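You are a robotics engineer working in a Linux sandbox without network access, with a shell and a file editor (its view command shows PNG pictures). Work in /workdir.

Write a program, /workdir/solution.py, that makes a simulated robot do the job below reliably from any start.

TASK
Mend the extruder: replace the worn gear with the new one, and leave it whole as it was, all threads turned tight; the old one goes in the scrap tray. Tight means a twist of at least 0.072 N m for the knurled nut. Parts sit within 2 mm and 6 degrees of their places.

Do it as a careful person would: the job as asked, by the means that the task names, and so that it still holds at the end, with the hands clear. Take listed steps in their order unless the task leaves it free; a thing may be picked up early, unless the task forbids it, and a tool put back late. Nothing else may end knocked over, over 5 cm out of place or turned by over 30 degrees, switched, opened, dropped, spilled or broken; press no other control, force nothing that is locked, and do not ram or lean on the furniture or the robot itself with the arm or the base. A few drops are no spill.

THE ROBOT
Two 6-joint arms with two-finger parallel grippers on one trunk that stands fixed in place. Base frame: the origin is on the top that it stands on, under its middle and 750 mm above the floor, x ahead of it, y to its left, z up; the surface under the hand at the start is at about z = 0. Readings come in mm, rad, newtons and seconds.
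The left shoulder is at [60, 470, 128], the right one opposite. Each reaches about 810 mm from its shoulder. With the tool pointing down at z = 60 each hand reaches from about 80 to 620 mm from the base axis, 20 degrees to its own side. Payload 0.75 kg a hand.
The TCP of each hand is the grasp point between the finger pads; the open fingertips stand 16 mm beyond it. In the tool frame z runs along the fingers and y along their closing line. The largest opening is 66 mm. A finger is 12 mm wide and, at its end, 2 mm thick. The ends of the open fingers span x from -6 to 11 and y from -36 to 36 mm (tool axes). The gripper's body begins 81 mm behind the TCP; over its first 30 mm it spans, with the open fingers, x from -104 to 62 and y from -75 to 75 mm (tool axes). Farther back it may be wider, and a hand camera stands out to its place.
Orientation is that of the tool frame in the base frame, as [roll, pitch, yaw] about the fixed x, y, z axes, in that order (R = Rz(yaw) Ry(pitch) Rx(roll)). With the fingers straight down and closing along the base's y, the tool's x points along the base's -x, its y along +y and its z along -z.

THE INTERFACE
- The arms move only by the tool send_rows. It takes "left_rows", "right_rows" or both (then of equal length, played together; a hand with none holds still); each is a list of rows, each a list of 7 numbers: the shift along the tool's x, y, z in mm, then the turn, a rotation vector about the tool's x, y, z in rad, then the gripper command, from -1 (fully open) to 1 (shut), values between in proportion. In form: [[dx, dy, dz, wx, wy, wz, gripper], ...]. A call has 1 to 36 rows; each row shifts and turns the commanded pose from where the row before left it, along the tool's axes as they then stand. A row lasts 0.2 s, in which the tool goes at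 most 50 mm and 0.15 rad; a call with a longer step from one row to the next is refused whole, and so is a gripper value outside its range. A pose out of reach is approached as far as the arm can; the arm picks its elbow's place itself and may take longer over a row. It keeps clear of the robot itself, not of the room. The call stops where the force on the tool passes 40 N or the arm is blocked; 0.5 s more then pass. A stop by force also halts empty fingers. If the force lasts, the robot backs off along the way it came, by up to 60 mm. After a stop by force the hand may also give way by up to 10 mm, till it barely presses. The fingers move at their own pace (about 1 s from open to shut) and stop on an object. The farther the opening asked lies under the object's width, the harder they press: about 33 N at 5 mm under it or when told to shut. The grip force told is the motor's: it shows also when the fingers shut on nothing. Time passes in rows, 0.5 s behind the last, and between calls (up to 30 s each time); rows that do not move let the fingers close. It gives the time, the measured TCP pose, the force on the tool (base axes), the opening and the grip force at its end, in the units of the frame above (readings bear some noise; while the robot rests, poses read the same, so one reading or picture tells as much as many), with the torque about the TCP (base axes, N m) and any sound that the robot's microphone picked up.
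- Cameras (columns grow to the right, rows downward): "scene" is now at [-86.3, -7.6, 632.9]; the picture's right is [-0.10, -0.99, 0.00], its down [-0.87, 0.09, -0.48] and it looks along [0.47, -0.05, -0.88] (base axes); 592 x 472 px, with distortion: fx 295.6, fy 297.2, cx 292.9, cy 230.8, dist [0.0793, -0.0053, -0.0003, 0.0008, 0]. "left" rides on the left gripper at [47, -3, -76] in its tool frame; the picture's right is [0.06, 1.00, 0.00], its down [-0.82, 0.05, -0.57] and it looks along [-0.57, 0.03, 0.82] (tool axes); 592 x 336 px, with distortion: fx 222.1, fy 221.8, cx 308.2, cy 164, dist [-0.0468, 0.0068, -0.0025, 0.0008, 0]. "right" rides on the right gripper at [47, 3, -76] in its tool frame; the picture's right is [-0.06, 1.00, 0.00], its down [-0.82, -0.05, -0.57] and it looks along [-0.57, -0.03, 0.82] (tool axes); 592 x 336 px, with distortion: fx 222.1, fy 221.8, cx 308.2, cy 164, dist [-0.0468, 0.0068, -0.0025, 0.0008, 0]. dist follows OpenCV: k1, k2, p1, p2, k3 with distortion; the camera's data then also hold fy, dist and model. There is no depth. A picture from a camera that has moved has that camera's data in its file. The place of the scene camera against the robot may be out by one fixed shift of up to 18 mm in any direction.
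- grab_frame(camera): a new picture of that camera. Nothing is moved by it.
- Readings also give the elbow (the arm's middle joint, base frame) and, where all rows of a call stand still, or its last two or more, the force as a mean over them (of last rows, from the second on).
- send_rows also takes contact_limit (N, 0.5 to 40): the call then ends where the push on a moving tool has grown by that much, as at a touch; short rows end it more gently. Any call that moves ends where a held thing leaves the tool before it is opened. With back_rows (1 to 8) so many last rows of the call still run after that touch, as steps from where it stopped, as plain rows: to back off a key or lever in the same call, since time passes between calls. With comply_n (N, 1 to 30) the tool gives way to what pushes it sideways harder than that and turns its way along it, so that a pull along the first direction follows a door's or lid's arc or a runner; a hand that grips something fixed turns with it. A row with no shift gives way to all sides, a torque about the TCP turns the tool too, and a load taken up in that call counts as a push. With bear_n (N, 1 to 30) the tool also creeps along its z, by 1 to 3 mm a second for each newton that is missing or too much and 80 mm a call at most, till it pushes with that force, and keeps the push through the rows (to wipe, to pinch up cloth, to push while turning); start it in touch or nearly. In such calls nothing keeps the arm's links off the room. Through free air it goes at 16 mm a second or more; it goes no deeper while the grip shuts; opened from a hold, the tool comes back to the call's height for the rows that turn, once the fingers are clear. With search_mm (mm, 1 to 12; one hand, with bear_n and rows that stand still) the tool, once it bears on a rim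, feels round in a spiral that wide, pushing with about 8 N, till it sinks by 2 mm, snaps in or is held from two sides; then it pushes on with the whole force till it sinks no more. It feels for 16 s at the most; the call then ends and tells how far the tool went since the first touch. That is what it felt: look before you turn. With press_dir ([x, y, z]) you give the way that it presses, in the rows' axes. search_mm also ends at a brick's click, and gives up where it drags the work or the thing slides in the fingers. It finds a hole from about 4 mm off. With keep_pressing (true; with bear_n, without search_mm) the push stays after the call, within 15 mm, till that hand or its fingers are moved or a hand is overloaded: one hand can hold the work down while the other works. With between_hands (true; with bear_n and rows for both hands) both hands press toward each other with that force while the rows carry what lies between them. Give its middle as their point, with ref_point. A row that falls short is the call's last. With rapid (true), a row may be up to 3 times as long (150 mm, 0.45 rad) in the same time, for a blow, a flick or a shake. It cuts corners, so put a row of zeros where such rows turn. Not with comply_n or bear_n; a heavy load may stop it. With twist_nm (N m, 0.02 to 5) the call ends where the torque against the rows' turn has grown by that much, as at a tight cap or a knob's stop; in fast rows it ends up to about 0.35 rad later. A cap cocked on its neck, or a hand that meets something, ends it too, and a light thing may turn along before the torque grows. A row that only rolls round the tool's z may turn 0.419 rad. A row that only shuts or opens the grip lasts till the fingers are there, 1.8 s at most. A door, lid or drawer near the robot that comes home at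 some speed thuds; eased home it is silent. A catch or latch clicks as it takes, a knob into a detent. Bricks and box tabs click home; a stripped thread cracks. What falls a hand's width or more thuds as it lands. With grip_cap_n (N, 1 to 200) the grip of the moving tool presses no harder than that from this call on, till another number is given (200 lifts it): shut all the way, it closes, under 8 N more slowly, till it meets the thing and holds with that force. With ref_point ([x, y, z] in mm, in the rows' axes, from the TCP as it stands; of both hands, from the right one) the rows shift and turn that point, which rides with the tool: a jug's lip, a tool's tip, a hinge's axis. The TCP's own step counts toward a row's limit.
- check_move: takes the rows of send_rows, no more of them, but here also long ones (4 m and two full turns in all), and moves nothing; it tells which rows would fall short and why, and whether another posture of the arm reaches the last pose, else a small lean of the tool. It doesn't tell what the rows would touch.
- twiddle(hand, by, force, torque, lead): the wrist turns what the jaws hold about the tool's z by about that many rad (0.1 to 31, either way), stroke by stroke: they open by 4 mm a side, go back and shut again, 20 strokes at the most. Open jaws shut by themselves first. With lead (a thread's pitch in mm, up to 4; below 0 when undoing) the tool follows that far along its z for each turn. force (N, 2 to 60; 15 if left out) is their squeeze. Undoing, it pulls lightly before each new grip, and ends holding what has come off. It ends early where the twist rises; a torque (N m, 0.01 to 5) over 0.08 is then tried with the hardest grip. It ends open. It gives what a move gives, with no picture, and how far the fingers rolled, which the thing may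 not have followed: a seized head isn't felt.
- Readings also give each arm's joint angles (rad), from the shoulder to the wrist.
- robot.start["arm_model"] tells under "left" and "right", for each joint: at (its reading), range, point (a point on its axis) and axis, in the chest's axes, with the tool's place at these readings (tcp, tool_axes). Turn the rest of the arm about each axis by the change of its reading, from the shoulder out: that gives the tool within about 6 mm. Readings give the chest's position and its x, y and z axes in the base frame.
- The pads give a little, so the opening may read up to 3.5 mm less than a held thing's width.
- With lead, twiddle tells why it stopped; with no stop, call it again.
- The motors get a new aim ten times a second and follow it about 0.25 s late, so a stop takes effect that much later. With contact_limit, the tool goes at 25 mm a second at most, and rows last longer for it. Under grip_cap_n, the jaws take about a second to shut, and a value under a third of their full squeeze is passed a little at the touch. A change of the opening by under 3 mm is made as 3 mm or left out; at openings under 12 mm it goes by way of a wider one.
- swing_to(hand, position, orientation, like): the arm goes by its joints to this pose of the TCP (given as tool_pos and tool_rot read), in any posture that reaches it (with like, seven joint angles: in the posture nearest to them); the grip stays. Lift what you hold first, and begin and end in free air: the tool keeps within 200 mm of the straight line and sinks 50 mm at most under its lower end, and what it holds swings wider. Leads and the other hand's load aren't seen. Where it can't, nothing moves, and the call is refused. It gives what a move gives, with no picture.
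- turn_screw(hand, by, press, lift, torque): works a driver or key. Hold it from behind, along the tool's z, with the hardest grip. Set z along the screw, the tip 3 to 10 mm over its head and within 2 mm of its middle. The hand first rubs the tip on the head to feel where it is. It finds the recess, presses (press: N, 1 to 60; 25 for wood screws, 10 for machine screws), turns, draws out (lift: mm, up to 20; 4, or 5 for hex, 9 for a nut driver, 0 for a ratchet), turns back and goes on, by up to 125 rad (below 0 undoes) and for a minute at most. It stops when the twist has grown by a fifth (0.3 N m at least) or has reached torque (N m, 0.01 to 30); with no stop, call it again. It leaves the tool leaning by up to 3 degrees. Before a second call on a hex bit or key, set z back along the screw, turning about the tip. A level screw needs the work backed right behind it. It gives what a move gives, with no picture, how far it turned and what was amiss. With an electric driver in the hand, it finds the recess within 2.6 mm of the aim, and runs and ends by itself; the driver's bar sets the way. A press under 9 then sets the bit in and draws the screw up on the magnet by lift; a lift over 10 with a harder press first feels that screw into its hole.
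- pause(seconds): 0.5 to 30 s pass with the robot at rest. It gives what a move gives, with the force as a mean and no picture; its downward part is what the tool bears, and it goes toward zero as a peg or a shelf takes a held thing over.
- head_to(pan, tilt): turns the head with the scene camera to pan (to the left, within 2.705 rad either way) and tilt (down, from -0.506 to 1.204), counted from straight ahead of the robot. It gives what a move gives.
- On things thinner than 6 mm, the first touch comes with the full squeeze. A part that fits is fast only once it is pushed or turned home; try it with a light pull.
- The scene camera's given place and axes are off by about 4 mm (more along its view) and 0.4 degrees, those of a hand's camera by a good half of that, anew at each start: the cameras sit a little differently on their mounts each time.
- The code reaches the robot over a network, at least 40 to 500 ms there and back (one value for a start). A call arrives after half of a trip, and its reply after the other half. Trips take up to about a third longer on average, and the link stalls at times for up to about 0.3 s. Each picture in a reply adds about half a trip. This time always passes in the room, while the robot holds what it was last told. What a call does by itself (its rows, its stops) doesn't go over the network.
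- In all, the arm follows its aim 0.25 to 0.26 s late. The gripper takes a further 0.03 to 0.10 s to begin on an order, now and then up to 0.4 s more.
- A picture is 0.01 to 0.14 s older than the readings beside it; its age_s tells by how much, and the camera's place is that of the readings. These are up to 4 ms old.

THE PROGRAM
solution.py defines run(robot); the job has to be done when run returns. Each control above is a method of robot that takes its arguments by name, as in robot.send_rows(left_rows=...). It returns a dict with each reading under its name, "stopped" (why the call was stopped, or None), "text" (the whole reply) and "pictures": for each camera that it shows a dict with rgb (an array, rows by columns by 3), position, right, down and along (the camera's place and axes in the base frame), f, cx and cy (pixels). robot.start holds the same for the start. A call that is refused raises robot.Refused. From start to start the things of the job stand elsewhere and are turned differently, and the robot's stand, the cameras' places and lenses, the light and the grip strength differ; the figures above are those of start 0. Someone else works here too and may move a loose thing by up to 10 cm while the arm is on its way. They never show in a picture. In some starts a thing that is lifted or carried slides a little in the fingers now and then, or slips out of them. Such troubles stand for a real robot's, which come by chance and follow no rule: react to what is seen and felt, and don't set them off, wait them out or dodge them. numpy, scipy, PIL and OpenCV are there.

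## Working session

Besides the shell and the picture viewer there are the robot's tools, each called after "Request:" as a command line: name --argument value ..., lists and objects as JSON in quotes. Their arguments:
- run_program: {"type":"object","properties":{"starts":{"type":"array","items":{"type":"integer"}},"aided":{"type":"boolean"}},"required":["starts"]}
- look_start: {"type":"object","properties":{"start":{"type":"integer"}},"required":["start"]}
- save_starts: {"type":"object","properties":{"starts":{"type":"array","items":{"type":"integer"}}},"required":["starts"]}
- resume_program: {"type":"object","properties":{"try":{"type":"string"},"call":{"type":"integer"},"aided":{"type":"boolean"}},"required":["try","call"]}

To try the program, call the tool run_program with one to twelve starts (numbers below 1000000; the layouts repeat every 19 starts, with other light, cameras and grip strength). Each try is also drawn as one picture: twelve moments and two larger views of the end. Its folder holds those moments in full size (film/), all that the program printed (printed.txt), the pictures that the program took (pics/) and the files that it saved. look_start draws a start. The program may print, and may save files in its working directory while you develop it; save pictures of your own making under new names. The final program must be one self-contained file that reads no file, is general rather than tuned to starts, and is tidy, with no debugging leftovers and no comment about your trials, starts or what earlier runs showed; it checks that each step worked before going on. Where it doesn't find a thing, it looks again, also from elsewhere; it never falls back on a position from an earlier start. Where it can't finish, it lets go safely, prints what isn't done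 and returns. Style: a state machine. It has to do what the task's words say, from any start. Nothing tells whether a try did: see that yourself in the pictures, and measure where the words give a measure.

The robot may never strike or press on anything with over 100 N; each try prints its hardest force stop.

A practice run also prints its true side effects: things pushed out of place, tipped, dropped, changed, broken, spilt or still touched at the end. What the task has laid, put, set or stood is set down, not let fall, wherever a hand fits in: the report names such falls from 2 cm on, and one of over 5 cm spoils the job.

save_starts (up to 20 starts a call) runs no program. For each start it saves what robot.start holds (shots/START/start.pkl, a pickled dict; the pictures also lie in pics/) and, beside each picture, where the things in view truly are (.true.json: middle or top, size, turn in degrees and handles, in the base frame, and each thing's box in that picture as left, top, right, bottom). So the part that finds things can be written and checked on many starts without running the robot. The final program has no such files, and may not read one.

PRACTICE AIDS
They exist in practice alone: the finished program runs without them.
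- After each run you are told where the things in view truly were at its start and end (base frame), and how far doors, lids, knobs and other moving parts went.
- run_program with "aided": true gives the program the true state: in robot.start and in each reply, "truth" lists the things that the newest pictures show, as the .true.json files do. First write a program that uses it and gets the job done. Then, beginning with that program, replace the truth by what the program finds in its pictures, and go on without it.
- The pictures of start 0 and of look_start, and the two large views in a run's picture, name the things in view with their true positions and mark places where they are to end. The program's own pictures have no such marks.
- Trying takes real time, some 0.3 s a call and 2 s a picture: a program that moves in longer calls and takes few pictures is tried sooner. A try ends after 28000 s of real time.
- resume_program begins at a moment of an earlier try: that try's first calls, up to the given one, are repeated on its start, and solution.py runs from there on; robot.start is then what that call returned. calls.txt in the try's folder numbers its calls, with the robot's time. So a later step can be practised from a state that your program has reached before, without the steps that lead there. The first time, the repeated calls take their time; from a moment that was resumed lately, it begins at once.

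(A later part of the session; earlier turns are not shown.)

```bash
cd /workdir; cat src/c_view.py src/d_arm.py
```

```text
# ---------------------------------------------------------------- pictures

# The open part of the bench lies between its front edge, the row of equipment and the arms' feet.
BENCH_FRONT, BACK_ROW, BENCH_SIDE = -60, 300, 370

# The direction in RGB along which a paint stands out; where two meet, the later one counts.
TINTS = {'grey': unit(np.array([-1.0, -1, -1])), 'dark': unit(np.array([-1.0, -1, -1])),
         'brass': unit(np.array([0.8, 0.3, -1])), 'red': unit(np.array([1, -0.5, -0.5]))}

# How far a fit may stray from its guess: turns about x, y, z, then shifts.
FREE = np.array([0.1, 0.1, 1, 50, 50, 50])
LEVEL = np.array([0.004, 0.004, 1, 50, 50, 0.6])
STANDING = np.array([0.003, 0.003, 1, 50, 50, 2.0])


def ramp(values, low, high):
    return np.clip((values - low) / (high - low), 0, 1).astype(np.float32)


def bench_grid(step, z=0.0):
    """Points all over the open part of the bench."""
    x, y = np.mgrid[BENCH_FRONT:BACK_ROW:step, -BENCH_SIDE:BENCH_SIDE:step]
    return np.stack([x, y, z + 0 * x], -1).astype(float)


class View:
    """A picture and the pose of its camera; balance is the gain on each colour that makes the bench grey."""

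    def __init__(self, picture, camera, balance=None):
        self.picture, self.camera = picture, camera
        self.size = np.array(picture['rgb'].shape[1::-1])
        self.hidden = np.zeros(picture['rgb'].shape[:2], np.uint8)
        self.balance = self.bench_balance() if balance is None else balance
        self.rgb = np.float32(picture['rgb'] * self.balance)
        r, g, b = self.rgb.transpose(2, 0, 1)
        light = self.rgb.max(2) / np.percentile(self.rgb.max(2), 75)
        red = ramp((r - np.maximum(g, b)) / (r + 25), 0.2, 0.35)
        dark = ramp(light, 0.7, 0.5) * (1 - red)
        brass = ramp((g - b) / (g + 25), 0.1, 0.22) * ramp(r / (g + 1), 0.88, 0.97) * ramp(light, 0.35, 0.5) * (1 - red)
        green = ramp((g - np.maximum(r, b)) / (g + 25), 0.08, 0.16)
        self.like = {'red': red, 'dark': dark, 'grey': dark, 'brass': brass, 'green': green}

    def bench_balance(self):
        colours = self.sample(self.picture['rgb'], self.project(bench_grid(10))).reshape(-1, 3)
        value = colours.max(1)
        pale = colours[(value > 70) & (colours.min(1) > 0.6 * value)]
        bench = np.median(pale, 0) if len(pale) > 50 else np.ones(3)
        return bench[1] / bench

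    def project(self, points, T=np.eye(4)):
        """Pixels of points that are given in the frame T."""
        pic, P = self.picture, app(inv(self.camera) @ T, points)
        x, y = (np.clip(P[..., k] / np.maximum(P[..., 2], 1), -2.5, 2.5) for k in (0, 1))
        k1, k2, p1, p2, k3 = pic['dist']
        r = x * x + y * y
        gain = 1 + r * (k1 + r * (k2 + r * k3))
        return np.stack([pic['f'] * (x * gain + 2 * p1 * x * y + p2 * (r + 2 * x * x)) + pic['cx'],
                         pic['fy'] * (y * gain + p1 * (r + 2 * y * y) + 2 * p2 * x * y) + pic['cy']], -1)

    def point_at(self, pixel, z):
        """The point at height z that shows at this pixel."""
        pic = self.picture
        K = np.array([[pic['f'], 0, pic['cx']], [0, pic['fy'], pic['cy']], [0, 0, 1]])
        flat = cv2.undistortPoints(np.array([[pixel]], float), K, np.array(pic['dist'], float)).ravel()
        ray = self.camera[:3, :3] @ np.r_[flat, 1]
        return self.camera[:3, 3] + ray * (z - self.camera[2, 3]) / ray[2]

    def sample(self, image, pixels):
        pixels = pixels.astype(np.float32)
        return cv2.remap(image, pixels[..., 0], pixels[..., 1], cv2.INTER_LINEAR)

    def fill(self, image, points, T, value):
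        hull = cv2.convexHull(np.int32(self.project(points, T) * 8))
        cv2.fillConvexPoly(image, hull, value, cv2.LINE_8, 3)

    def hide(self, points, T):
        """Leaves out of all fits what lies behind the hull of these points."""
        self.fill(self.hidden, points, T, 1)

    def patches(self, paint, z, smallest, largest):
        """Middles of the patches of a paint at height z over the open bench, the largest first; areas in mm^2."""
        grid = bench_grid(2, z)
        seen = self.sample(self.like[paint] * (1 - self.hidden), self.project(grid))
        seen = cv2.morphologyEx(np.uint8(seen > 0.35), cv2.MORPH_CLOSE, np.ones((3, 3), np.uint8))
        count, labels, stats, _ = cv2.connectedComponentsWithStats(seen)
        areas = 4 * stats[:, cv2.CC_STAT_AREA]
        return [grid[labels == k].mean(0) * [1, 1, 0] for k in sorted(range(1, count), key=lambda k: -areas[k])
                if smallest < areas[k] < largest]

    def free_room(self):
        """Points on the bench, how far the bare bench or tray floor runs on round each, and which are on the tray."""
        grid = bench_grid(2)
        pixels = self.project(grid)
        shade = np.log(cv2.GaussianBlur(self.sample(self.rgb, pixels), (0, 0), 1) + 20)
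        rough = np.hypot(*np.gradient(shade, axis=(0, 1))).max(2)
        other = self.like['red'] + self.like['brass'] + self.hidden
        bare = (rough < 0.045) & (self.sample(other, pixels) < 0.5) & (shade.max(2) > np.median(shade.max(2)) - 0.6)
        room = 2 * cv2.distanceTransform(np.pad(np.uint8(bare), 1), cv2.DIST_L2, 5)[1:-1, 1:-1]
        return grid, room, self.sample(self.like['green'], pixels) > 0.5

    def borders(self, solids, T):
        """The model's visible borders between two paints: points, pixels, normals, tints and weights."""
        eye = app(inv(T), self.camera[:3, 3])
        edges = [solid.edges(eye) for solid in solids]
        owner = np.concatenate([[k] * len(points) for k, (points, _) in enumerate(edges)])
        P, along = (np.vstack(column) for column in zip(*edges))
        rays, pixels = P - eye, self.project(P, T)
        distance, across = np.linalg.norm(rays, axis=1), np.cross(along, rays)
        weights = np.array([solid.weight for solid in solids])[owner]
        column, row = np.clip(pixels, 0, self.size - 1).astype(int).T
        keep = ((pixels > 4) & (pixels < self.size - 5)).all(1) & (self.hidden[row, column] == 0)
        keep &= (weights > 0) & (np.linalg.norm(across, axis=1) > 0.15 * distance)
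        P, along, rays, pixels, distance, across, weights, owner = (
            a[keep] for a in (P, along, rays, pixels, distance, unit(across), weights, owner))
        paints = np.array([paint for solid in solids for paint in (solid.paint, solid.wall)] + ['ground'])
        keep, own, sides = np.ones(len(P), bool), np.zeros(len(P), bool), []
        for sign in (1, -1):
            near, t = first_hits(solids, eye, rays + sign * 0.15 * across)
            far, _ = first_hits(solids, eye, rays + sign * across * (1.5 * distance / self.picture['f'])[:, None])
            keep &= ((t - 1) * distance > -1) & ((paints[near] == paints[far]) | (paints[near] == 'shade'))
            own |= near // 2 == owner
            sides.append(paints[near])
        sides = np.array(sides)
        keep &= own & (sides[0] != sides[1]) & (sides != 'any').all(0) & ~np.isin(sides, ['shade', 'ground']).all(0)
        tints = np.zeros((len(P), 3))
        for paint, tint in TINTS.items():
            tints[sides[0] == paint], tints[sides[1] == paint] = tint, -tint
        normals = unit(self.project(P + 0.1 * along, T) - pixels)[:, ::-1] * [1, -1]
        normals *= np.sign(((self.project(P + 0.1 * across, T) - pixels) * normals).sum(1))[:, None]
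        return P[keep], pixels[keep], normals[keep], tints[keep], weights[keep]

    def edges_near(self, pixels, normals, tints, reach):
        """The best edge along each normal within reach px, and its strength from 0 to 1."""
        s = np.arange(-reach - 1, reach + 1.01, 0.5)
        profile = 0
        for aside in (-0.8, 0, 0.8):
            at = (pixels + aside * normals[:, ::-1] * [-1, 1])[:, None] + s[:, None] * normals[:, None]
            at = at.astype(np.float32)
            profile += cv2.remap(self.rgb, at[..., 0], at[..., 1], cv2.INTER_CUBIC, borderMode=cv2.BORDER_REPLICATE) / 3
        change = profile[:, 2:] - profile[:, :-2]
        slope = np.where(tints.any(1)[:, None], (change * tints[:, None]).sum(2), np.linalg.norm(change, axis=2))
        before, here, after, s = slope[:, :-2], slope[:, 1:-1], slope[:, 2:], s[2:-2]
        peak = (here >= after) & (here > before) & (here > 4)
        merit = peak * np.sqrt(np.clip(here, 0, 80)) * np.exp(-0.5 * (s / (0.8 * reach)) ** 2)
        best, found = (np.arange(len(pixels)), merit.argmax(1)), merit.max(1) > 0
        bend = np.minimum(before[best] - 2 * here[best] + after[best], -1e-6)
        offset = np.where(found, s[best[1]] + 0.25 * (before[best] - after[best]) / bend, 0)
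        return pixels + offset[:, None] * normals, found * np.sqrt(np.clip(here[best] / 25, 0, 1))

    def fit(self, solids, guess, spread, reaches=(6, 4, 3, 2, 2)):
        """The pose near guess at which the model lies on the picture's edges, and the share of it that does."""
        centre, x, T = np.array([0, 0, max(solid.z1 for solid in solids) - 10]), np.zeros(6), guess
        for reach in reaches:
            P, pixels, normals, tints, weights = self.borders(solids, T)
            if len(P) < 12:
                return guess, 0.0
            seen, strength = self.edges_near(pixels, normals, tints, reach)

            def residuals(x):
                return ((self.project(P, nudged(guess, x, centre)) - seen) * normals).sum(1)

            x = robust_fit(residuals, x, strength * weights, spread, reach)
            T = nudged(guess, x, centre)
        return T, float(weights[(strength > 0) & (np.abs(residuals(x)) < 0.8)].sum() / weights.sum())

    def match(self, solids, guess, radius, count=1):
        """The places within radius of guess where the model's colours show best: (merit, pose) each."""
        paints = sorted({solid.paint for solid in solids} & set(self.like))
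        labels = np.zeros(self.rgb.shape[:2], np.uint8)
        for solid in sorted(solids, key=lambda solid: solid.z1):
            self.fill(labels, solid.corners, guess, paints.index(solid.paint) + 1 if solid.paint in paints else 0)
        if not labels.any():
            return []
        top = app(guess, [0, 0, max(solid.z1 for solid in solids if solid.paint in paints)])
        scale = self.picture['f'] / np.linalg.norm(top - self.camera[:3, 3])
        reach, rim = int(radius * scale) + 2, np.ones((2 * int(4 * scale) + 3,) * 2, np.uint8)
        x, y, w, h = cv2.boundingRect(cv2.dilate(labels, rim))
        merit, total = np.zeros((2 * reach + 1,) * 2, np.float32), 0
        for k, paint in enumerate(paints):
            inside = np.uint8(labels[y:y + h, x:x + w] == k + 1)
            around = cv2.dilate(inside, rim) - inside
            if inside.any() and around.any():
                stencil = np.float32(inside / inside.sum() - around / around.sum())
                seen = np.pad(self.like[paint] * (1 - self.hidden), reach)[y:y + h + 2 * reach, x:x + w + 2 * reach]
                weight = np.sqrt(inside.sum()) * (0.5 if paint == 'dark' else 1)
                merit += weight * cv2.matchTemplate(seen, stencil, cv2.TM_CCORR)
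                total += weight
        places = []
        for _ in range(count):
            _, best, _, at = cv2.minMaxLoc(merit / max(total, 1))
            there = self.point_at(self.project(top) + at - reach, top[2])
            places.append((best, pose(p=there - top) @ guess))
            cv2.circle(merit, at, len(rim), 0, -1)
        return places

    def find(self, solids, guesses, radius, spread, tries=4):
        """The best fit of the model within radius of any of the guesses: pose and share."""
        count = -(-tries // len(guesses)) if radius > 25 else 1
        places = sorted((place for guess in guesses for place in self.match(solids, guess, radius, count)),
                        key=lambda place: -place[0])
        best = guesses[0], 0.0
        for merit, T in places[:tries]:
            if merit > 0.2:
                for _, closer in self.match(solids, T, 8):
                    best = max(best, self.fit(solids, closer, spread), key=lambda fit: fit[1])
        return best


# ---------------------------------------------------------------- the arms

JOINTS = [0, 1, 3, 4, 5, 6]                         # the six that move, among the seven readings
SHAKE = np.array([1, 1.4, -1, 0.6, 0.7, 1])         # in proportion to each joint's friction band
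WRIST_RANGE = 2.95
REACH = 560                                         # from the shoulder's axis, with the fingers down
MAST = np.array([15, 0])
GRIP_FORCE = 25
CRUISE = 135                                        # a TCP height at which a held part clears the extruder

# A finger's outline as its hand's camera sees it, from the root over the tip; y counts from the pad.
FINGER = np.array([[17.87, 24.7, -34.5], [8.6, 0.23, 16], [-1.37, -0.1, 15.07], [-27.15, 7.1, -54.2]])
FINGER_HULL = np.array([[9.5, -1, 18], [-4, -1, 18], [-31, -1, -60], [20, -1, -55], [9.5, 3, 18], [20, 40, -55]])

# The gripper's body is a cross of rail, bracket and camera: its corners in the tool frame.
BODY = np.array([[-104, -20, -81], [-104, 20, -81], [-30, 75, -81], [30, 75, -81], [62, 20, -65], [62, -20, -65],
                 [30, -75, -81], [-30, -75, -81]])


def hand(p, heading):
    """The tool pointing down at p, with its camera looking along the heading."""
    return pose(turn([0, 0, heading]) @ np.diag([-1.0, 1, -1]), p)


class Chain:
    """The kinematics of an arm."""

    def __init__(self, model, chest):
        self.zero = np.array(model['at'])[JOINTS]
        self.points = np.array(model['point'])[JOINTS] + chest
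        self.axes = unit(np.array(model['axis'])[JOINTS])
        self.home = pose(turn(rotvec(np.array(model['tool_axes']).T)), np.array(model['tcp']) + chest)

    def links(self, q):
        T, points, axes = np.eye(4), [], []
        for point, axis, R in zip(self.points, self.axes, turn(self.axes * (q - self.zero)[:, None])):
            points.append(app(T, point))
            axes.append(T[:3, :3] @ axis)
            T = T @ pose(R, point - R @ point)
        return T @ self.home, np.array(points), np.array(axes)

    def tool(self, q):
        return self.links(q)[0]

    def solve(self, target, q):
        for _ in range(40):
            T, points, axes = self.links(q)
            error = np.r_[target[:3, 3] - T[:3, 3], 200 * rotvec(target[:3, :3] @ T[:3, :3].T)]
            if np.abs(error).max() < 1e-3:
                return q
            J = np.c_[np.cross(axes, T[:3, 3] - points), 200 * axes].T
            step = np.linalg.solve(J.T @ J + np.eye(6), J.T @ error)
            q = q + step * min(1, 0.5 / np.abs(step).max())
        raise Trouble('a pose is out of reach')


class Arm:
    """An arm with its hand and camera.

    The true joint angles are the readings plus offset, which a survey finds. The joints come to
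    rest droop away from their aim, and they stick: fine moves are therefore made with a shake.
    """

    def __init__(self, robot, side):
        self.robot, self.side = robot, side
        self.sign = 1 if side == 'left' else -1
        self.chain = Chain(robot.start['arm_model'][side], robot.start['chest position'])
        self.shoulder = self.chain.points[0]
        self.posts = {'mast': (MAST, 32, np.inf), 'foot': (self.shoulder, 80, np.inf)}
        self.offset, self.droop = np.zeros(6), np.zeros(6)
        mount = turn(np.radians([-26.89, -28.51, 90.23]))
        if side == 'left':
            mount = np.diag([1, -1, 1]) @ mount @ np.diag([-1, 1, 1])
        self.eye = pose(mount, [47, -2.8 * self.sign, -76.1])
        self.balance, self.surveyed = None, False
        self.command, self.part, self.hold = -1.0, None, None
        self.read(robot.start)
        self.aim = self.q.copy()

    def read(self, reply):
        def value(name):
            return reply[f'{self.side}_{name}']

        reading = pose(Rotation.from_euler('xyz', value('tool_rot')).as_matrix(), value('tool_pos'))
        self.q = self.chain.solve(reading, np.array(value('joint angles'))[JOINTS])
        self.gap, self.force, self.moment = value('finger_gap'), np.array(value('contact_force')), value('moment')[2]

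    def tool(self):
        return self.chain.tool(self.q + self.offset)

    def aimed(self):
        return self.chain.tool(self.aim + self.droop + self.offset)

    # ---- room

    def bearing(self, p):
        return np.arctan2(p[1] - self.shoulder[1], p[0] - self.shoulder[0])

    def unwound(self, T):
        """The tool's heading, counted on from the one at which the wrist is in the middle of its range."""
        middle = self.bearing(T[:3, 3])
        return middle + wrap(yaw_of(T) - middle)

    def reaches(self, p):
        return 170 < apart(p, self.shoulder) < REACH

    def room(self, T):
        """How far the gripper's body stays from the back row and from the posts, and the wrist from its stops."""
        corners = app(T, BODY)
        back = (BACK_ROW + 0.58 * np.maximum(corners[:, 2] - 85, 0) - corners[:, 0]).min()
        outline = np.float32(corners[:, :2])
        posts = [-cv2.pointPolygonTest(outline, (float(post[0]), float(post[1])), True) - radius
                 for post, radius, height in self.posts.values() if corners[:, 2].min() < height]
        wrist = 300 * (WRIST_RANGE - abs(self.unwound(T) - self.bearing(T[:3, 3])))
        return min(back, wrist, *posts)

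    def best(self, poses):
        """Of some tool poses the one with ample room that takes the least turning."""
        now = self.unwound(self.aimed())
        return max(poses, key=lambda T: min(self.room(T), 35) - 2 * abs(self.unwound(T) - now))

    def facing(self, p):
        """The tool pointing down at p, in the best heading."""
        return self.best([hand(p, heading) for heading in np.arange(24) * np.pi / 12])

    def sweep(self, p):
        """The lowest heading and the length of the longest stroke at p that has room."""
        middle = self.bearing(p)
        headings = middle + np.arange(-11, 12) * np.pi / 12.5
        rooms = np.array([min(self.room(hand(p, heading)), 25) for heading in headings])
        first, steps = max(((first, steps) for steps in range(6, 14) for first in range(len(headings) - steps)),
                           key=lambda s: rooms[s[0]:s[0] + s[1] + 1].min() + 1.5 * s[1] - 0.1 * abs(s[0] + s[1] / 2 - 11))
        return headings[first], headings[first + steps] - headings[first]

    # ---- moves

    def send(self, rows, **options):
        rows = [[float(value) for value in row] for row in rows]
        reply = self.robot.send_rows(**{f'{self.side}_rows': rows}, **options)
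        self.read(reply)
        self.command = rows[-1][6]
        if reply['stopped']:
            self.aim = self.q - self.droop
        return reply['stopped']

    def play(self, aims):
        """Goes through these joint aims, a row for each."""
        for first in range(0, len(aims), 36):
            poses = [self.chain.tool(aim) for aim in (self.aim, *aims[first:first + 36])]
            steps = [inv(a) @ b for a, b in zip(poses, poses[1:])]
            self.aim = aims[first:first + 36][-1]
            stopped = self.send([[*step[:3, 3], *rotvec(step[:3, :3]), self.command] for step in steps])
            if self.part and stopped:
                self.read(self.robot.pause(seconds=1))
            if self.part and self.gap < self.part.width - 7:
                raise Slipped(f'the {self.part.name} has slipped out')
            if stopped:
                raise Trouble(f'the {self.side} arm was stopped: {stopped}')

    def poses(self, start, target, pace):
        """Tool poses on the straight way, with the heading turned the way that the wrist can go."""
        a, b = self.unwound(start), self.unwound(target)
        lean = turn([0, 0, -a]) @ start[:3, :3]
        tip = rotvec(turn([0, 0, -b]) @ target[:3, :3] @ lean.T)
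        way = target[:3, 3] - start[:3, 3]
        count = int(np.ceil(max(np.linalg.norm(way) / pace, np.hypot(b - a, np.linalg.norm(tip)) / 0.13, 1)))
        return [pose(turn([0, 0, a + f * (b - a)]) @ turn(f * tip) @ lean, start[:3, 3] + f * way)
                for f in np.arange(1, count + 1) / count]

    def line(self, *targets, pace=30):
        """The joint aims that lead straight to each target in turn."""
        start, q, aims = self.aimed(), self.aim + self.droop + self.offset, []
        for target in targets:
            for T in self.poses(start, target, pace):
                q = self.chain.solve(T, q)
                aims.append(q - self.droop - self.offset)
            start = target
        return aims

    def route(self, target):
        """The joint aims that lead to the target over everything on the bench."""
        start = self.aimed()
        if apart(start[:3, 3], target[:3, 3]) < 15 and abs(self.unwound(start) - self.unwound(target)) < 0.2:
            return self.line(target)
        up, over = (shift(z=max(CRUISE - T[2, 3], 0)) @ T for T in (start, target))
        hub = np.array([170, 230 * self.sign, CRUISE + 20])
        ways = [[up, over], [up, hand(hub, yaw_of(up)), hand(hub, yaw_of(over)), over]]

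        def room(way):
            return min(10, *(self.room(T) for a, b in zip(way, way[1:]) for T in self.poses(a, b, 30)))

        return self.line(*max(ways, key=room), target)

    def go(self, *targets, pace=30):
        self.play(self.line(*targets, pace=pace))

    def travel(self, target):
        self.play(self.route(target))

    def rise(self, z):
        T = self.aimed()
        self.go(shift(z=max(z - T[2, 3], 0)) @ T, pace=15)

    @staticmethod
    def calmed(aim, rows=12):
        """Aims that shake the joints less and less, so that they come to rest in the middle of their friction."""
        return [aim + SHAKE * size * (-1) ** k for k, size in enumerate(np.linspace(0.013, 0.003, rows))] + [aim]

    def settle(self, target, within=0.5, pace=10):
        """Brings the fingertips to within so many mm of the target, as a rule."""
        for attempt in range(8):
            aims = self.line(target, pace=pace)
            self.play(aims + self.calmed(aims[-1]))
            self.droop += (self.q - self.aim - self.droop) * (0.6 if attempt else 1)
            error = app(self.tool(), [0, 0, 14]) - app(target, [0, 0, 14])
            if np.hypot(*error[:2]) < within * (1 + attempt / 8) and abs(error[2]) < 2 * within:
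                return
        if np.linalg.norm(error) > 3:
            raise Trouble(f'the {self.side} hand does not get to its place')

    def creep(self, dz, pace=1.5, rest=6):
        """Goes up or down on a true line, shaking all the way. Returns how far the hand is left above its aim."""
        aims = self.line(shift(z=dz) @ self.aimed(), pace=pace)
        shaken = [aim + SHAKE * 0.009 * (-1) ** (len(aims) - k) for k, aim in enumerate(aims)]
        self.play(shaken + [aims[-1] + SHAKE * size * (-1) ** k for k, size in enumerate(np.linspace(0.009, 0.003, rest))]
                  + aims[-1:])
        return self.tool()[2, 3] - self.aimed()[2, 3]

    def roll(self, angle, dz=0.0, pace=0.4, before=(), **options):
        """Turns the tool about its axis, clockwise from above, and shifts it up by dz. True if that was stopped."""
        count = int(np.ceil(abs(angle) / pace))
        rows = [[0, 0, 0, 0, 0, 0, command] for command in before]
        command = before[-1] if before else self.command
        rows += [[0, 0, -dz, 0, 0, 0, command]] * bool(dz) + [[0, 0, 0, 0, 0, angle / count, command]] * count
        goal = self.chain.tool(self.aim) @ upright([0, 0, -dz], angle)
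        self.aim = self.chain.solve(goal, self.aim + [0, 0, 0, 0, 0, angle])
        return self.send(rows, **options)

    # ---- fingers

    @staticmethod
    def opening(gap):
        return float(np.clip(1 - gap / 33, -1, 1))

    def open(self, gap):
        self.part = None
        self.send([[0, 0, 0, 0, 0, 0, self.opening(gap)]])

    def shut(self, width, force=GRIP_FORCE):
        self.send([[0, 0, 0, 0, 0, 0, 1]], grip_cap_n=force)
        if self.gap > width + 0.5:
            self.read(self.robot.pause(seconds=1))
        if not width - 4.5 < self.gap < width + 2:
            raise Trouble(f'the fingers shut to {self.gap:.1f} mm, not {width:.0f} mm')

    # ---- camera

    def look(self):
        self.read(self.robot.pause(seconds=0.5))
        view = View(self.robot.grab_frame(camera=self.side)['pictures'][self.side], self.tool() @ self.eye, self.balance)
        view.q, view.gap = self.q, self.gap
        for side in (1, -1):
            view.hide((FINGER_HULL + [0, self.gap / 2, 0]) * [1, side, 1], self.tool())
        return view

    def fit_eye(self, views):
        """Finds how the camera sits on the hand from the fingers' outlines."""
        def outline(gap):
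            spans = np.linspace(0.35, 0.96, 30), np.linspace(0.25, 0.75, 8), np.linspace(0.03, 0.85, 40)
            edges = [((a + f[:, None] * (b - a) + [0, gap / 2, 0]) * [1, side, 1],
                      np.tile(unit(b - a) * [side, 1, side], (len(f), 1)))
                     for side in (1, -1) for a, b, f in zip(FINGER, FINGER[1:], spans)]
            return (np.vstack(column) for column in zip(*edges))

        def pixels(view, P, x):
            return view.project(P, view.camera @ inv(nudged(self.eye, x, np.zeros(3))))

        x = np.zeros(6)
        for reach in (12, 10, 8, 6, 4, 3, 2, 2):
            sets, weights = [], []
            for view in views:
                P, along = outline(view.gap)
                at = pixels(view, P, x)
                normals = unit(pixels(view, P + 0.1 * along, x) - at)[:, ::-1] * [1, -1]
                seen, strength = view.edges_near(at, normals, np.tile(TINTS['dark'], (len(P), 1)), reach)
                sets.append((view, P, seen, normals))
                weights.append((strength > 0.9) * 0.45 / len(views))

            def residuals(x):
                return np.concatenate([((pixels(view, P, x) - seen) * n).sum(1) for view, P, seen, n in sets])

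            x = robust_fit(residuals, x, np.concatenate(weights), np.array([0.005] * 3 + [3, 3, 2.5]), reach)
        self.eye = nudged(self.eye, x, np.zeros(3))

    def fit_offsets(self, sightings, top, yaw):
        """Finds the joints' offsets from (view, pose) pairs of one thing that stands at this yaw. Returns its pose."""
        seen = [(view.q, inv(view.camera) @ T) for view, T in sightings]

        def unknowns(x):
            return upright(x[6:9], x[9]), nudged(self.eye, x[10:], np.zeros(3))

        def residuals(x):
            T, eye = unknowns(x)
            errors = [inv(M) @ inv(self.chain.tool(q + x[:6]) @ eye) @ T for q, M in seen]
            misfit = [np.r_[(app(D, top) - top) / [0.3, 0.3, 0.5], rotvec(D[:3, :3]) / 0.004] for D in errors]
            return np.r_[np.ravel(misfit), x[:6] / np.radians([2, 0.7, 0.7, 4, 4, 4]), x[8] / 1.5,
                         wrap(x[9] - yaw) / 0.01, x[10:13] / 0.002, x[13:] / 0.25]

        last = sightings[-1][1]
        start = np.r_[self.offset, last[:2, 3], 0, yaw_of(last), np.zeros(6)]
        result = least_squares(residuals, start, x_scale='jac', loss='soft_l1')
        if np.median(np.abs(result.fun)) > 1.5:
            raise Trouble(f'the views of the {self.side} hand do not agree')
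        self.offset, self.surveyed = result.x[:6], True
        T, self.eye = unknowns(result.x)
        return T
```

```bash
cd /workdir; cat src/e_job.py; cat dev/wrap.py
```

```text
# ---------------------------------------------------------------- the job

GOOD_FIT = 0.65
HOLD_SPREAD = np.array([0.004, 0.04, 0.004, 3, 0.4, 2])     # how a part may lie in the fingers, in the tool's axes


class Part:
    """A part that comes off. Its frame is under its middle; the TCP takes it grip above that."""

    def __init__(self, name, shape, width, grip, seat, tip, yaws):
        self.name, self.shape, self.width, self.grip = name, shape, width, grip
        self.seat, self.tip = np.array(seat), tip       # its place on the extruder, and the top of what it goes over
        self.yaws = yaws                                # headings, in the extruder's frame, in which the fingers fit
        self.mounted = False
        self.lift = 0.0                                 # how far it is above its seat while mounted
        self.pose = None                                # where it was last seen while loose

    @property
    def is_round(self):
        return self.width < 20


class Job:
    def __init__(self, robot):
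        self.robot = robot
        self.right, self.left = Arm(robot, 'right'), Arm(robot, 'left')
        any_way, between_posts = np.arange(24) * np.pi / 12, np.radians([45, 225])
        self.nuts = [Part('knurled nut', nut_shape, 18, 18.7, [*stud, NUT_SEAT], STUD_TIP, any_way) for stud in STUDS]
        self.cover = Part('cover', cover_shape, 42, 17.7, [0, 0, COVER_SEAT], STUD_TIP, np.arange(4) * np.pi / 2)
        self.worn = Part('worn gear', worn_gear_shape, 18, 26, [0, 0, GEAR_SEAT], SHAFT_TIP, between_posts)
        self.new = Part('new gear', new_gear_shape, 18, 26, [0, 0, GEAR_SEAT], SHAFT_TIP, between_posts)
        self.parts = [*self.nuts, self.cover, self.worn, self.new]
        for part in self.parts[:4]:
            part.mounted = True
        self.frame = self.scrap = None
        self.table = 0.0
        self.scene_error = np.zeros(3)
        self.scrapped, self.tight = False, set()

    # ---- looking

    def scene(self):
        picture = self.robot.grab_frame(camera='scene')['pictures']['scene']
        axes = turn(rotvec(np.array([picture['right'], picture['down'], picture['along']]).T))
        return View(picture, pose(axes, picture['position'] - self.scene_error))

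    def extruder_shape(self):
        return body_shape() + [solid for part in self.parts if part.mounted
                               for solid in part.shape(*(part.seat + [0, 0, part.lift]))]

    def set_frame(self, T):
        top = app(T, [0, 0, 80])
        self.frame = upright(top - [0, 0, 80], yaw_of(T))
        self.right.posts['extruder'] = self.left.posts['extruder'] = (top, 40, 112)

    def find_in_scene(self, shape, z, smallest, largest):
        view = self.scene()
        fits = [view.find(shape, [upright(p, yaw) for yaw in np.arange(36) * np.pi / 18], 25, LEVEL)
                for p in view.patches('red', z, smallest, largest)]
        T, share = max(fits, key=lambda fit: fit[1], default=(None, 0))
        if share < 0.55:
            raise Trouble('a thing does not show in the scene picture')
        return T

    def survey(self, arm, shape, guess, height):
        """Looks at a thing from many sides, which sets the arm's offsets and its camera's place. Returns its pose."""
        top, T, views, sightings = np.array([0, 0, height]), guess, [], []
        low, span = arm.sweep(app(guess, top + [0, 0, 60]))
        for share, ahead, aside, up in ((0.5, -20, 0, 85), (0.5, 0, 0, 55), (0.25, -10, 35, 60), (0, 0, 0, 55),
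                                        (0.25, -10, -35, 60), (0.5, -45, 0, 65), (0.75, 0, 20, 55), (1, -10, 0, 55)):
            heading = low + share * span
            target = hand(app(T, top) + turn([0, 0, heading]) @ [ahead, aside, up + max(70 - height, 0)], heading)
            if views and arm.room(target) < 10:
                continue
            arm.travel(target)
            views.append(arm.look())
            seen, fit = views[-1].find(shape, [T], 15, FREE) if sightings else (T, 0)
            if fit < GOOD_FIT:
                seen, fit = views[-1].find(shape, [T @ upright([0, 0, 0], a) for a in np.arange(-3, 4) * 0.1], 70, FREE)
            if fit > GOOD_FIT:
                T = seen
                sightings.append((views[-1], seen))
        if len(sightings) < 5:
            raise Trouble(f'the {arm.side} hand gets too few good views')
        arm.balance = np.median([view.balance for view in views], 0)
        arm.fit_eye(views)
        return arm.fit_offsets(sightings, top, yaw_of(guess))

    def measure_hold(self, arm, view):
        """Sees how the part lies in the fingers, and hides it from other fits in this view."""
        tool, axes = arm.tool(), np.abs(arm.hold[:3, :3].T).round()
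        spread = np.r_[axes @ HOLD_SPREAD[:3], axes @ HOLD_SPREAD[3:]]
        T, share = view.fit(arm.part.shape(), tool @ arm.hold, spread)
        if share < 0.5:
            raise Trouble(f'the {arm.part.name} does not show in the fingers')
        arm.hold = inv(tool) @ T
        view.hide(arm.part.shape()[0].corners * [1.1, 1.1, 1], T)

    def inspect(self, over):
        """Looks at the extruder from the tool pose over(), which depends on where the extruder stands."""
        arm = self.right
        for _ in range(3):
            arm.travel(over())
            view = arm.look()
            if arm.part:
                self.measure_hold(arm, view)
            guess = upright([*self.frame[:2, 3], self.table], yaw_of(self.frame))
            T, share = view.find(self.extruder_shape(), [guess], 12, LEVEL)
            if share < GOOD_FIT:
                raise Trouble('the extruder is not where it was')
            self.set_frame(T)
            if apart(T[:3, 3], guess[:3, 3]) < 5:
                return view
        raise Trouble('the extruder does not stay put')

    def spot(self, arm, part):
        """Looks at a loose part from close by, and notes its pose."""
        for _ in range(3):
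            guess = part.pose
            arm.travel(arm.facing(guess[:3, 3] + [0, 0, part.grip + 35]))
            part.pose, share = arm.look().find(part.shape(), [guess], 30, STANDING)
            if share < GOOD_FIT:
                raise Trouble(f'the {part.name} is not where it was')
            if apart(part.pose[:3, 3], guess[:3, 3]) < 6:
                return
        raise Trouble(f'the {part.name} does not stay put')

    def free_place(self, part, near, arms):
        """A bare place for the part, close to near, at which these arms have room."""
        grid, room, on_tray = (a[::4, ::4] for a in self.scene().free_room())
        grid[..., 2] = self.table + TRAY_FLOOR * on_tray
        usable = (room > part.width / 2 + 18) & (grid[..., 0] > 10)
        cost = np.linalg.norm(grid[..., :2] - near[:2], axis=2) - np.minimum(room, 50) + 100 * on_tray * (len(arms) == 1)
        others = [other.pose[:3, 3] for other in self.parts if other is not part and other.pose is not None]
        for need in (25, 10):
            for p in grid[usable][np.argsort(cost[usable])]:
                if all(apart(p, other) > 60 for other in others) and all(
                        arm.reaches(p) and arm.room(arm.facing(p + [0, 0, part.grip])) > need for arm in arms):
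                    return p
        raise Trouble(f'there is no free place for the {part.name}')

    # ---- handling

    def at_seat(self, part, yaw, up=0.0):
        """The tool pose that holds the part so far above its seat."""
        return hand(app(self.frame, part.seat + [0, 0, part.grip + up]), yaw_of(self.frame) + yaw)

    def best_yaw(self, part):
        return yaw_of(self.right.best([self.at_seat(part, yaw) for yaw in part.yaws])) - yaw_of(self.frame)

    def take(self, arm, part, T):
        """Shuts the fingers on the part, whose pose is T."""
        arm.shut(part.width)
        tool = arm.tool()
        yaw = yaw_of(tool) if part.is_round else yaw_of(tool) + np.round(wrap(yaw_of(T) - yaw_of(tool)) / (np.pi / 2)) * np.pi / 2
        arm.part, arm.hold = part, inv(tool) @ upright(T[:3, 3], yaw)
        arm.hold[1, 3] = 0

    def pick_up(self, arm, part):
        arm.open(part.width + 18)
        self.spot(arm, part)
        p = part.pose[:3, 3] + [0, 0, part.grip]
        target = arm.facing(p) if part.is_round else arm.best([hand(p, yaw_of(part.pose) + yaw) for yaw in part.yaws])
        target = target @ shift(x=-1.5)
        arm.go(shift(z=30) @ target)
        arm.settle(shift(z=4) @ target, 1.5)
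        arm.settle(target, 0.8)
        self.take(arm, part, part.pose)
        arm.rise(target[2, 3] + 25)
        part.pose = None

    def put_down(self, arm, p):
        """Stands the held part at p."""
        part = arm.part
        heading = yaw_of(arm.facing(p + [0, 0, part.grip]))
        yaw = heading + yaw_of(hand([0, 0, 0], 0) @ arm.hold)
        arm.travel(upright(p + [0, 0, 30], yaw) @ inv(arm.hold))
        self.measure_hold(arm, arm.look())
        arm.settle(upright(p + [0, 0, 6], yaw) @ inv(arm.hold), 1.5)
        depth = 9
        for _ in range(4):
            if arm.creep(-depth, 2.5) > 1.6:
                break
            depth = 3
        T = arm.tool() @ arm.hold
        part.pose = upright([*T[:2, 3], p[2]], yaw_of(T))
        arm.open(part.width + 16)
        arm.rise(p[2] + part.grip + 35)

    def stand_back(self, arm):
        arm.travel(hand([190, 340 * arm.sign, 200], arm.bearing([190, 340 * arm.sign])))

    def draw_off(self, part):
        """Lifts the part in the fingers straight off the extruder."""
        arm = self.right
        part.mounted, part.lift = False, 0.0
        arm.creep(part.tip + 5 - app(inv(self.frame) @ arm.aimed() @ arm.hold, [0, 0, 0])[2], 2, 0)
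        arm.rise(CRUISE)

    def comes_free(self):
        """Whether the part in the fingers follows a light pull."""
        arm = self.right
        if arm.creep(4) > -2:
            return True
        arm.creep(-4)
        return False

    def slide_on(self, part, yaw, rest):
        """Lowers the held part over its shaft or studs until it is rest above its seat, and lets go."""
        arm = self.right

        def over(z):
            return self.frame @ upright([*part.seat[:2], z], yaw) @ inv(arm.hold)

        def height():
            return app(inv(self.frame) @ arm.tool() @ arm.hold, [0, 0, 0])[2]

        for miss in ((0, 0), (0, 0), (1, 0), (-1, 0), (0, 1), (0, -1)):
            self.inspect(lambda: over(STUD_TIP + 28))
            arm.settle(over(STUD_TIP + 6), 1.5)
            arm.settle(over(part.tip + 2.5) @ shift(*miss), 0.35)
            arm.creep(-7.5, 0.75)
            if height() > part.tip - 2.5:
                arm.creep(0, rest=14)
            if height() < part.tip - 2.5:
                break
            arm.creep(8, 2, 0)
        else:
            raise Trouble(f'the {part.name} does not go on')
        end = part.seat[2] + rest
        while height() > end + 1:
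            aim = height() - arm.tool()[2, 3] + arm.aimed()[2, 3]
            if height() - aim > 5:
                raise Trouble(f'the {part.name} sticks on its way down')
            arm.creep(max(min(end - 1.5 - aim, -1), -7))
        arm.open(part.width + 10)
        part.mounted, part.lift = True, rest
        arm.creep(12, 3, 0)
        arm.rise(CRUISE - 10)

    # ---- states

    def locate(self):
        for arm in (self.right, self.left):
            T = arm.aimed()
            arm.go(hand([min(T[0, 3] - 50, 230), T[1, 3], max(T[2, 3], 200)], yaw_of(T)))
            self.stand_back(arm)
        self.set_frame(self.find_in_scene(self.extruder_shape(), 80, 500, 3500))
        return self.measure

    def measure(self):
        guess = self.frame
        self.set_frame(self.survey(self.right, self.extruder_shape(), guess, 80))
        self.table = self.frame[2, 3]
        self.scene_error += (guess - self.frame)[:3, 3] * [1, 1, 0]
        return self.take_off_nut

    def take_off_nut(self):
        arm, nut = self.right, next((nut for nut in self.nuts if nut.mounted), None)
        if nut is None:
            return self.take_off_cover
        place = self.free_place(nut, self.frame[:3, 3], [arm])
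        low, span = arm.sweep(self.at_seat(nut, 0)[:3, 3])
        yaw = low - yaw_of(self.frame)
        arm.open(28)
        self.inspect(lambda: self.at_seat(nut, yaw, 28))
        arm.settle(self.at_seat(nut, yaw, nut.lift + 3), 1)
        arm.settle(self.at_seat(nut, yaw, nut.lift))
        rise = THREAD_PITCH * span / (2 * np.pi)
        for stroke in range(int(2 * THREAD_LENGTH / rise)):
            arm.roll(-span, before=[1], grip_cap_n=GRIP_FORCE)
            step = min(rise, THREAD_LENGTH - nut.lift)
            nut.lift += step
            if (stroke + 1) * rise > THREAD_LENGTH + 0.5 and self.comes_free():
                break
            arm.roll(span, step, before=[arm.opening(28)])
        else:
            raise Trouble('the nut does not come off')
        self.take(arm, nut, arm.tool() @ inv(hand([0, 0, nut.grip], 0)))
        self.draw_off(nut)
        self.put_down(arm, place)
        return self.take_off_nut

    def take_off(self, part, place):
        arm, yaw = self.right, self.best_yaw(part)
        arm.open(part.width + 12)
        self.inspect(lambda: self.at_seat(part, yaw, 45))
        target = self.at_seat(part, yaw) @ shift(x=-1.5)
        arm.settle(shift(z=part.tip - part.seat[2]) @ target, 1.5)
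        arm.settle(target, 0.6, 5)
        self.take(arm, part, self.frame @ shift(*part.seat))
        if not self.comes_free():
            raise Trouble(f'the {part.name} does not come off')
        self.draw_off(part)
        self.put_down(arm, place)

    def take_off_cover(self):
        self.right.rise(CRUISE)
        self.take_off(self.cover, self.free_place(self.cover, self.frame[:3, 3], [self.right]))
        return self.take_off_gear

    def take_off_gear(self):
        self.stand_back(self.right)
        self.take_off(self.worn, self.free_place(self.worn, np.array([190, 0]), [self.right, self.left]))
        return self.scrap_gear

    def scrap_gear(self):
        arm = self.left
        self.stand_back(self.right)
        self.scrap = self.survey(arm, SCRAP_SHAPE, self.find_in_scene(SCRAP_SHAPE, 15, 5000, 14000), 20)
        self.pick_up(arm, self.worn)
        self.put_down(arm, app(self.scrap, [0, 0, TRAY_FLOOR]))
        self.scrapped = True
        self.stand_back(arm)
        return self.fit_gear

    def put_on(self, part, rest=0.0):
        arm = self.right
        self.pick_up(arm, part)
        in_hand = yaw_of(hand([0, 0, 0], 0) @ arm.hold)
        self.slide_on(part, self.best_yaw(part) + in_hand if part.is_round else 0.0, rest)

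    def fit_gear(self):
        view = self.scene()
        self.new.pose = upright(max((p for p in view.patches('brass', 20, 50, 600) if apart(p, self.frame[:3, 3]) > 90 and p[0] < 270),
                                    key=lambda p: -abs(p[1] - 50)) + [0, 0, TRAY_FLOOR])
        self.put_on(self.new)
        return self.fit_cover

    def fit_cover(self):
        self.put_on(self.cover)
        return self.fit_nut

    def fit_nut(self):
        nut = next((nut for nut in self.nuts if not nut.mounted), None)
        self.put_on(nut, THREAD_LENGTH)
        return None

    def work(self, state):
        while state:
            state = state()


def run(robot):
    job = Job(robot)
    job.work(job.locate)
"""Dev harness: logs what job.py does, checkpoints its state before each state, and can resume."""
import sys,pickle,os,time,traceback,builtins;sys.path.insert(0,'/workdir/dev')
import job
from job import *
np.set_printoptions(precision=2,suppress=True,linewidth=220)
class Counting:
    def __init__(s,robot,n=0):s._r=robot;s.n=n;s.t=robot.start['time'];s.start=robot.start;s.Refused=robot.Refused;s.truth=None;s.last=None
    def __getattr__(s,k):
        f=getattr(s._r,k)
        def g(**kw):
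            s.n+=1;r=f(**kw);s.t=r.get('time',s.t)
            if r.get('truth'):s.truth=r['truth']
            if 'time' in r:s.last=r
            CALLS.append((s.n,k,kw,{a:b for a,b in r.items() if a!='pictures'}))
            if r.get('stopped'):say('STOPPED',r['stopped'])
            if r.get('sound'):say('SOUND',r['sound'])
            return r
        return g
R=None;LOG=[];CALLS=[];OUT=open('say.txt','w',buffering=1)
def say(*a):builtins.print(f'[{R.n} {R.t:.0f}s]',*a,file=OUT)
def hook(cls,name,after):
    f=getattr(cls,name)
    def g(s,*a,**k):
        n=R.n;r=f(s,*a,**k);after(s,a,k,r,R.n-n);return r
    g.__name__=name;setattr(cls,name,g)
def deg(T):return np.degrees(rotvec(T[:3,:3]))
def install():
    def onfit(v,a,k,r,n):
        if not hasattr(v,'id'):v.id=len(LOG);LOG.append(dict(picture=v.picture,camera=v.camera,balance=v.balance,hidden=v.hidden,n=R.n,fits=[],truth=R.truth,q=getattr(v,'q',None),gap=getattr(v,'gap',None)))
        LOG[v.id]['fits'].append((a[0],a[1],a[2],r[0],r[1]))
    hook(View,'fit',onfit)
    def onfind(v,a,k,r,n):
        c=[0,0,max(s.z1 for s in a[0])-10];say(' find v%s'%getattr(v,'id','-'),round(r[1],2),'at',r[0][:3,3],round(np.degrees(yaw_of(r[0])),1),'moved',app(r[0],c)-app(a[1][0],c))
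    hook(View,'find',onfind)
    hook(Arm,'settle',lambda s,a,k,r,n:say(' settle',n,app(s.tool(),[0,0,14])-app(a[0],[0,0,14]),np.degrees(rotvec(s.tool()[:3,:3]@a[0][:3,:3].T))))
    hook(Arm,'creep',lambda s,a,k,r,n:say(' creep',round(a[0],1),'lag',(s.tool()-s.aimed())[:3,3],'z',round(s.tool()[2,3],1),'F',s.force))
    hook(Arm,'shut',lambda s,a,k,r,n:say(' shut',s.gap))
    hook(Arm,'fit_offsets',lambda s,a,k,r,n:say(' offsets',np.degrees(s.offset),'eye',s.eye[:3,3],'T',r[:3,3],round(np.degrees(yaw_of(r)),1)))
    hook(Job,'measure_hold',lambda s,a,k,r,n:say(' hold v%d'%a[1].id,round(max(f[4] for f in LOG[a[1].id]['fits']),2),a[0].hold[:3,3],deg(hand([0,0,0],0)@a[0].hold)))
    hook(Job,'free_place',lambda s,a,k,r,n:say(' place',r))
def dump(j,name):
    r=j.robot;j.robot=j.right.robot=j.left.robot=None;pickle.dump(j,open(name,'wb'));j.robot=j.right.robot=j.left.robot=r
def tr(*names):
    return [(t['name'],t['centre'],t['yaw'],t['tilt']) for t in R.truth or [] if t['name'] in (names or('extruder','knurled nut','extruder cover','worn gear','new gear'))]
def start(robot,ckpt=None):
    global R
    R=Counting(robot,int(ckpt.split('ck_')[1].split('_')[0]) if ckpt else 0);install()
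    if not ckpt:return Job(R)
    j=pickle.load(open('/workdir/runs/'+ckpt,'rb'));j.robot=j.right.robot=j.left.robot=R;return j
STATES=[]
def main(robot,ckpt=None,first='locate',then=None,stop=None):
    j=start(robot,ckpt)
    try:
        state=getattr(j,first) if first else None
        while state:
            dump(j,f'ck_{R.n}_{state.__name__}.pkl');say('STATE',state.__name__,tr())
            if state.__name__==stop:break
            state=j.step(state) if hasattr(j,'step') else state()
        dump(j,f'ck_{R.n}_end.pkl')
        if then:then(j)
    except Exception:
        say(traceback.format_exc());dump(j,f'ck_{R.n}_crash.pkl')
    finally:
        pickle.dump(LOG,open('log.pkl','wb'));pickle.dump(CALLS,open('calls.pkl','wb'))
```

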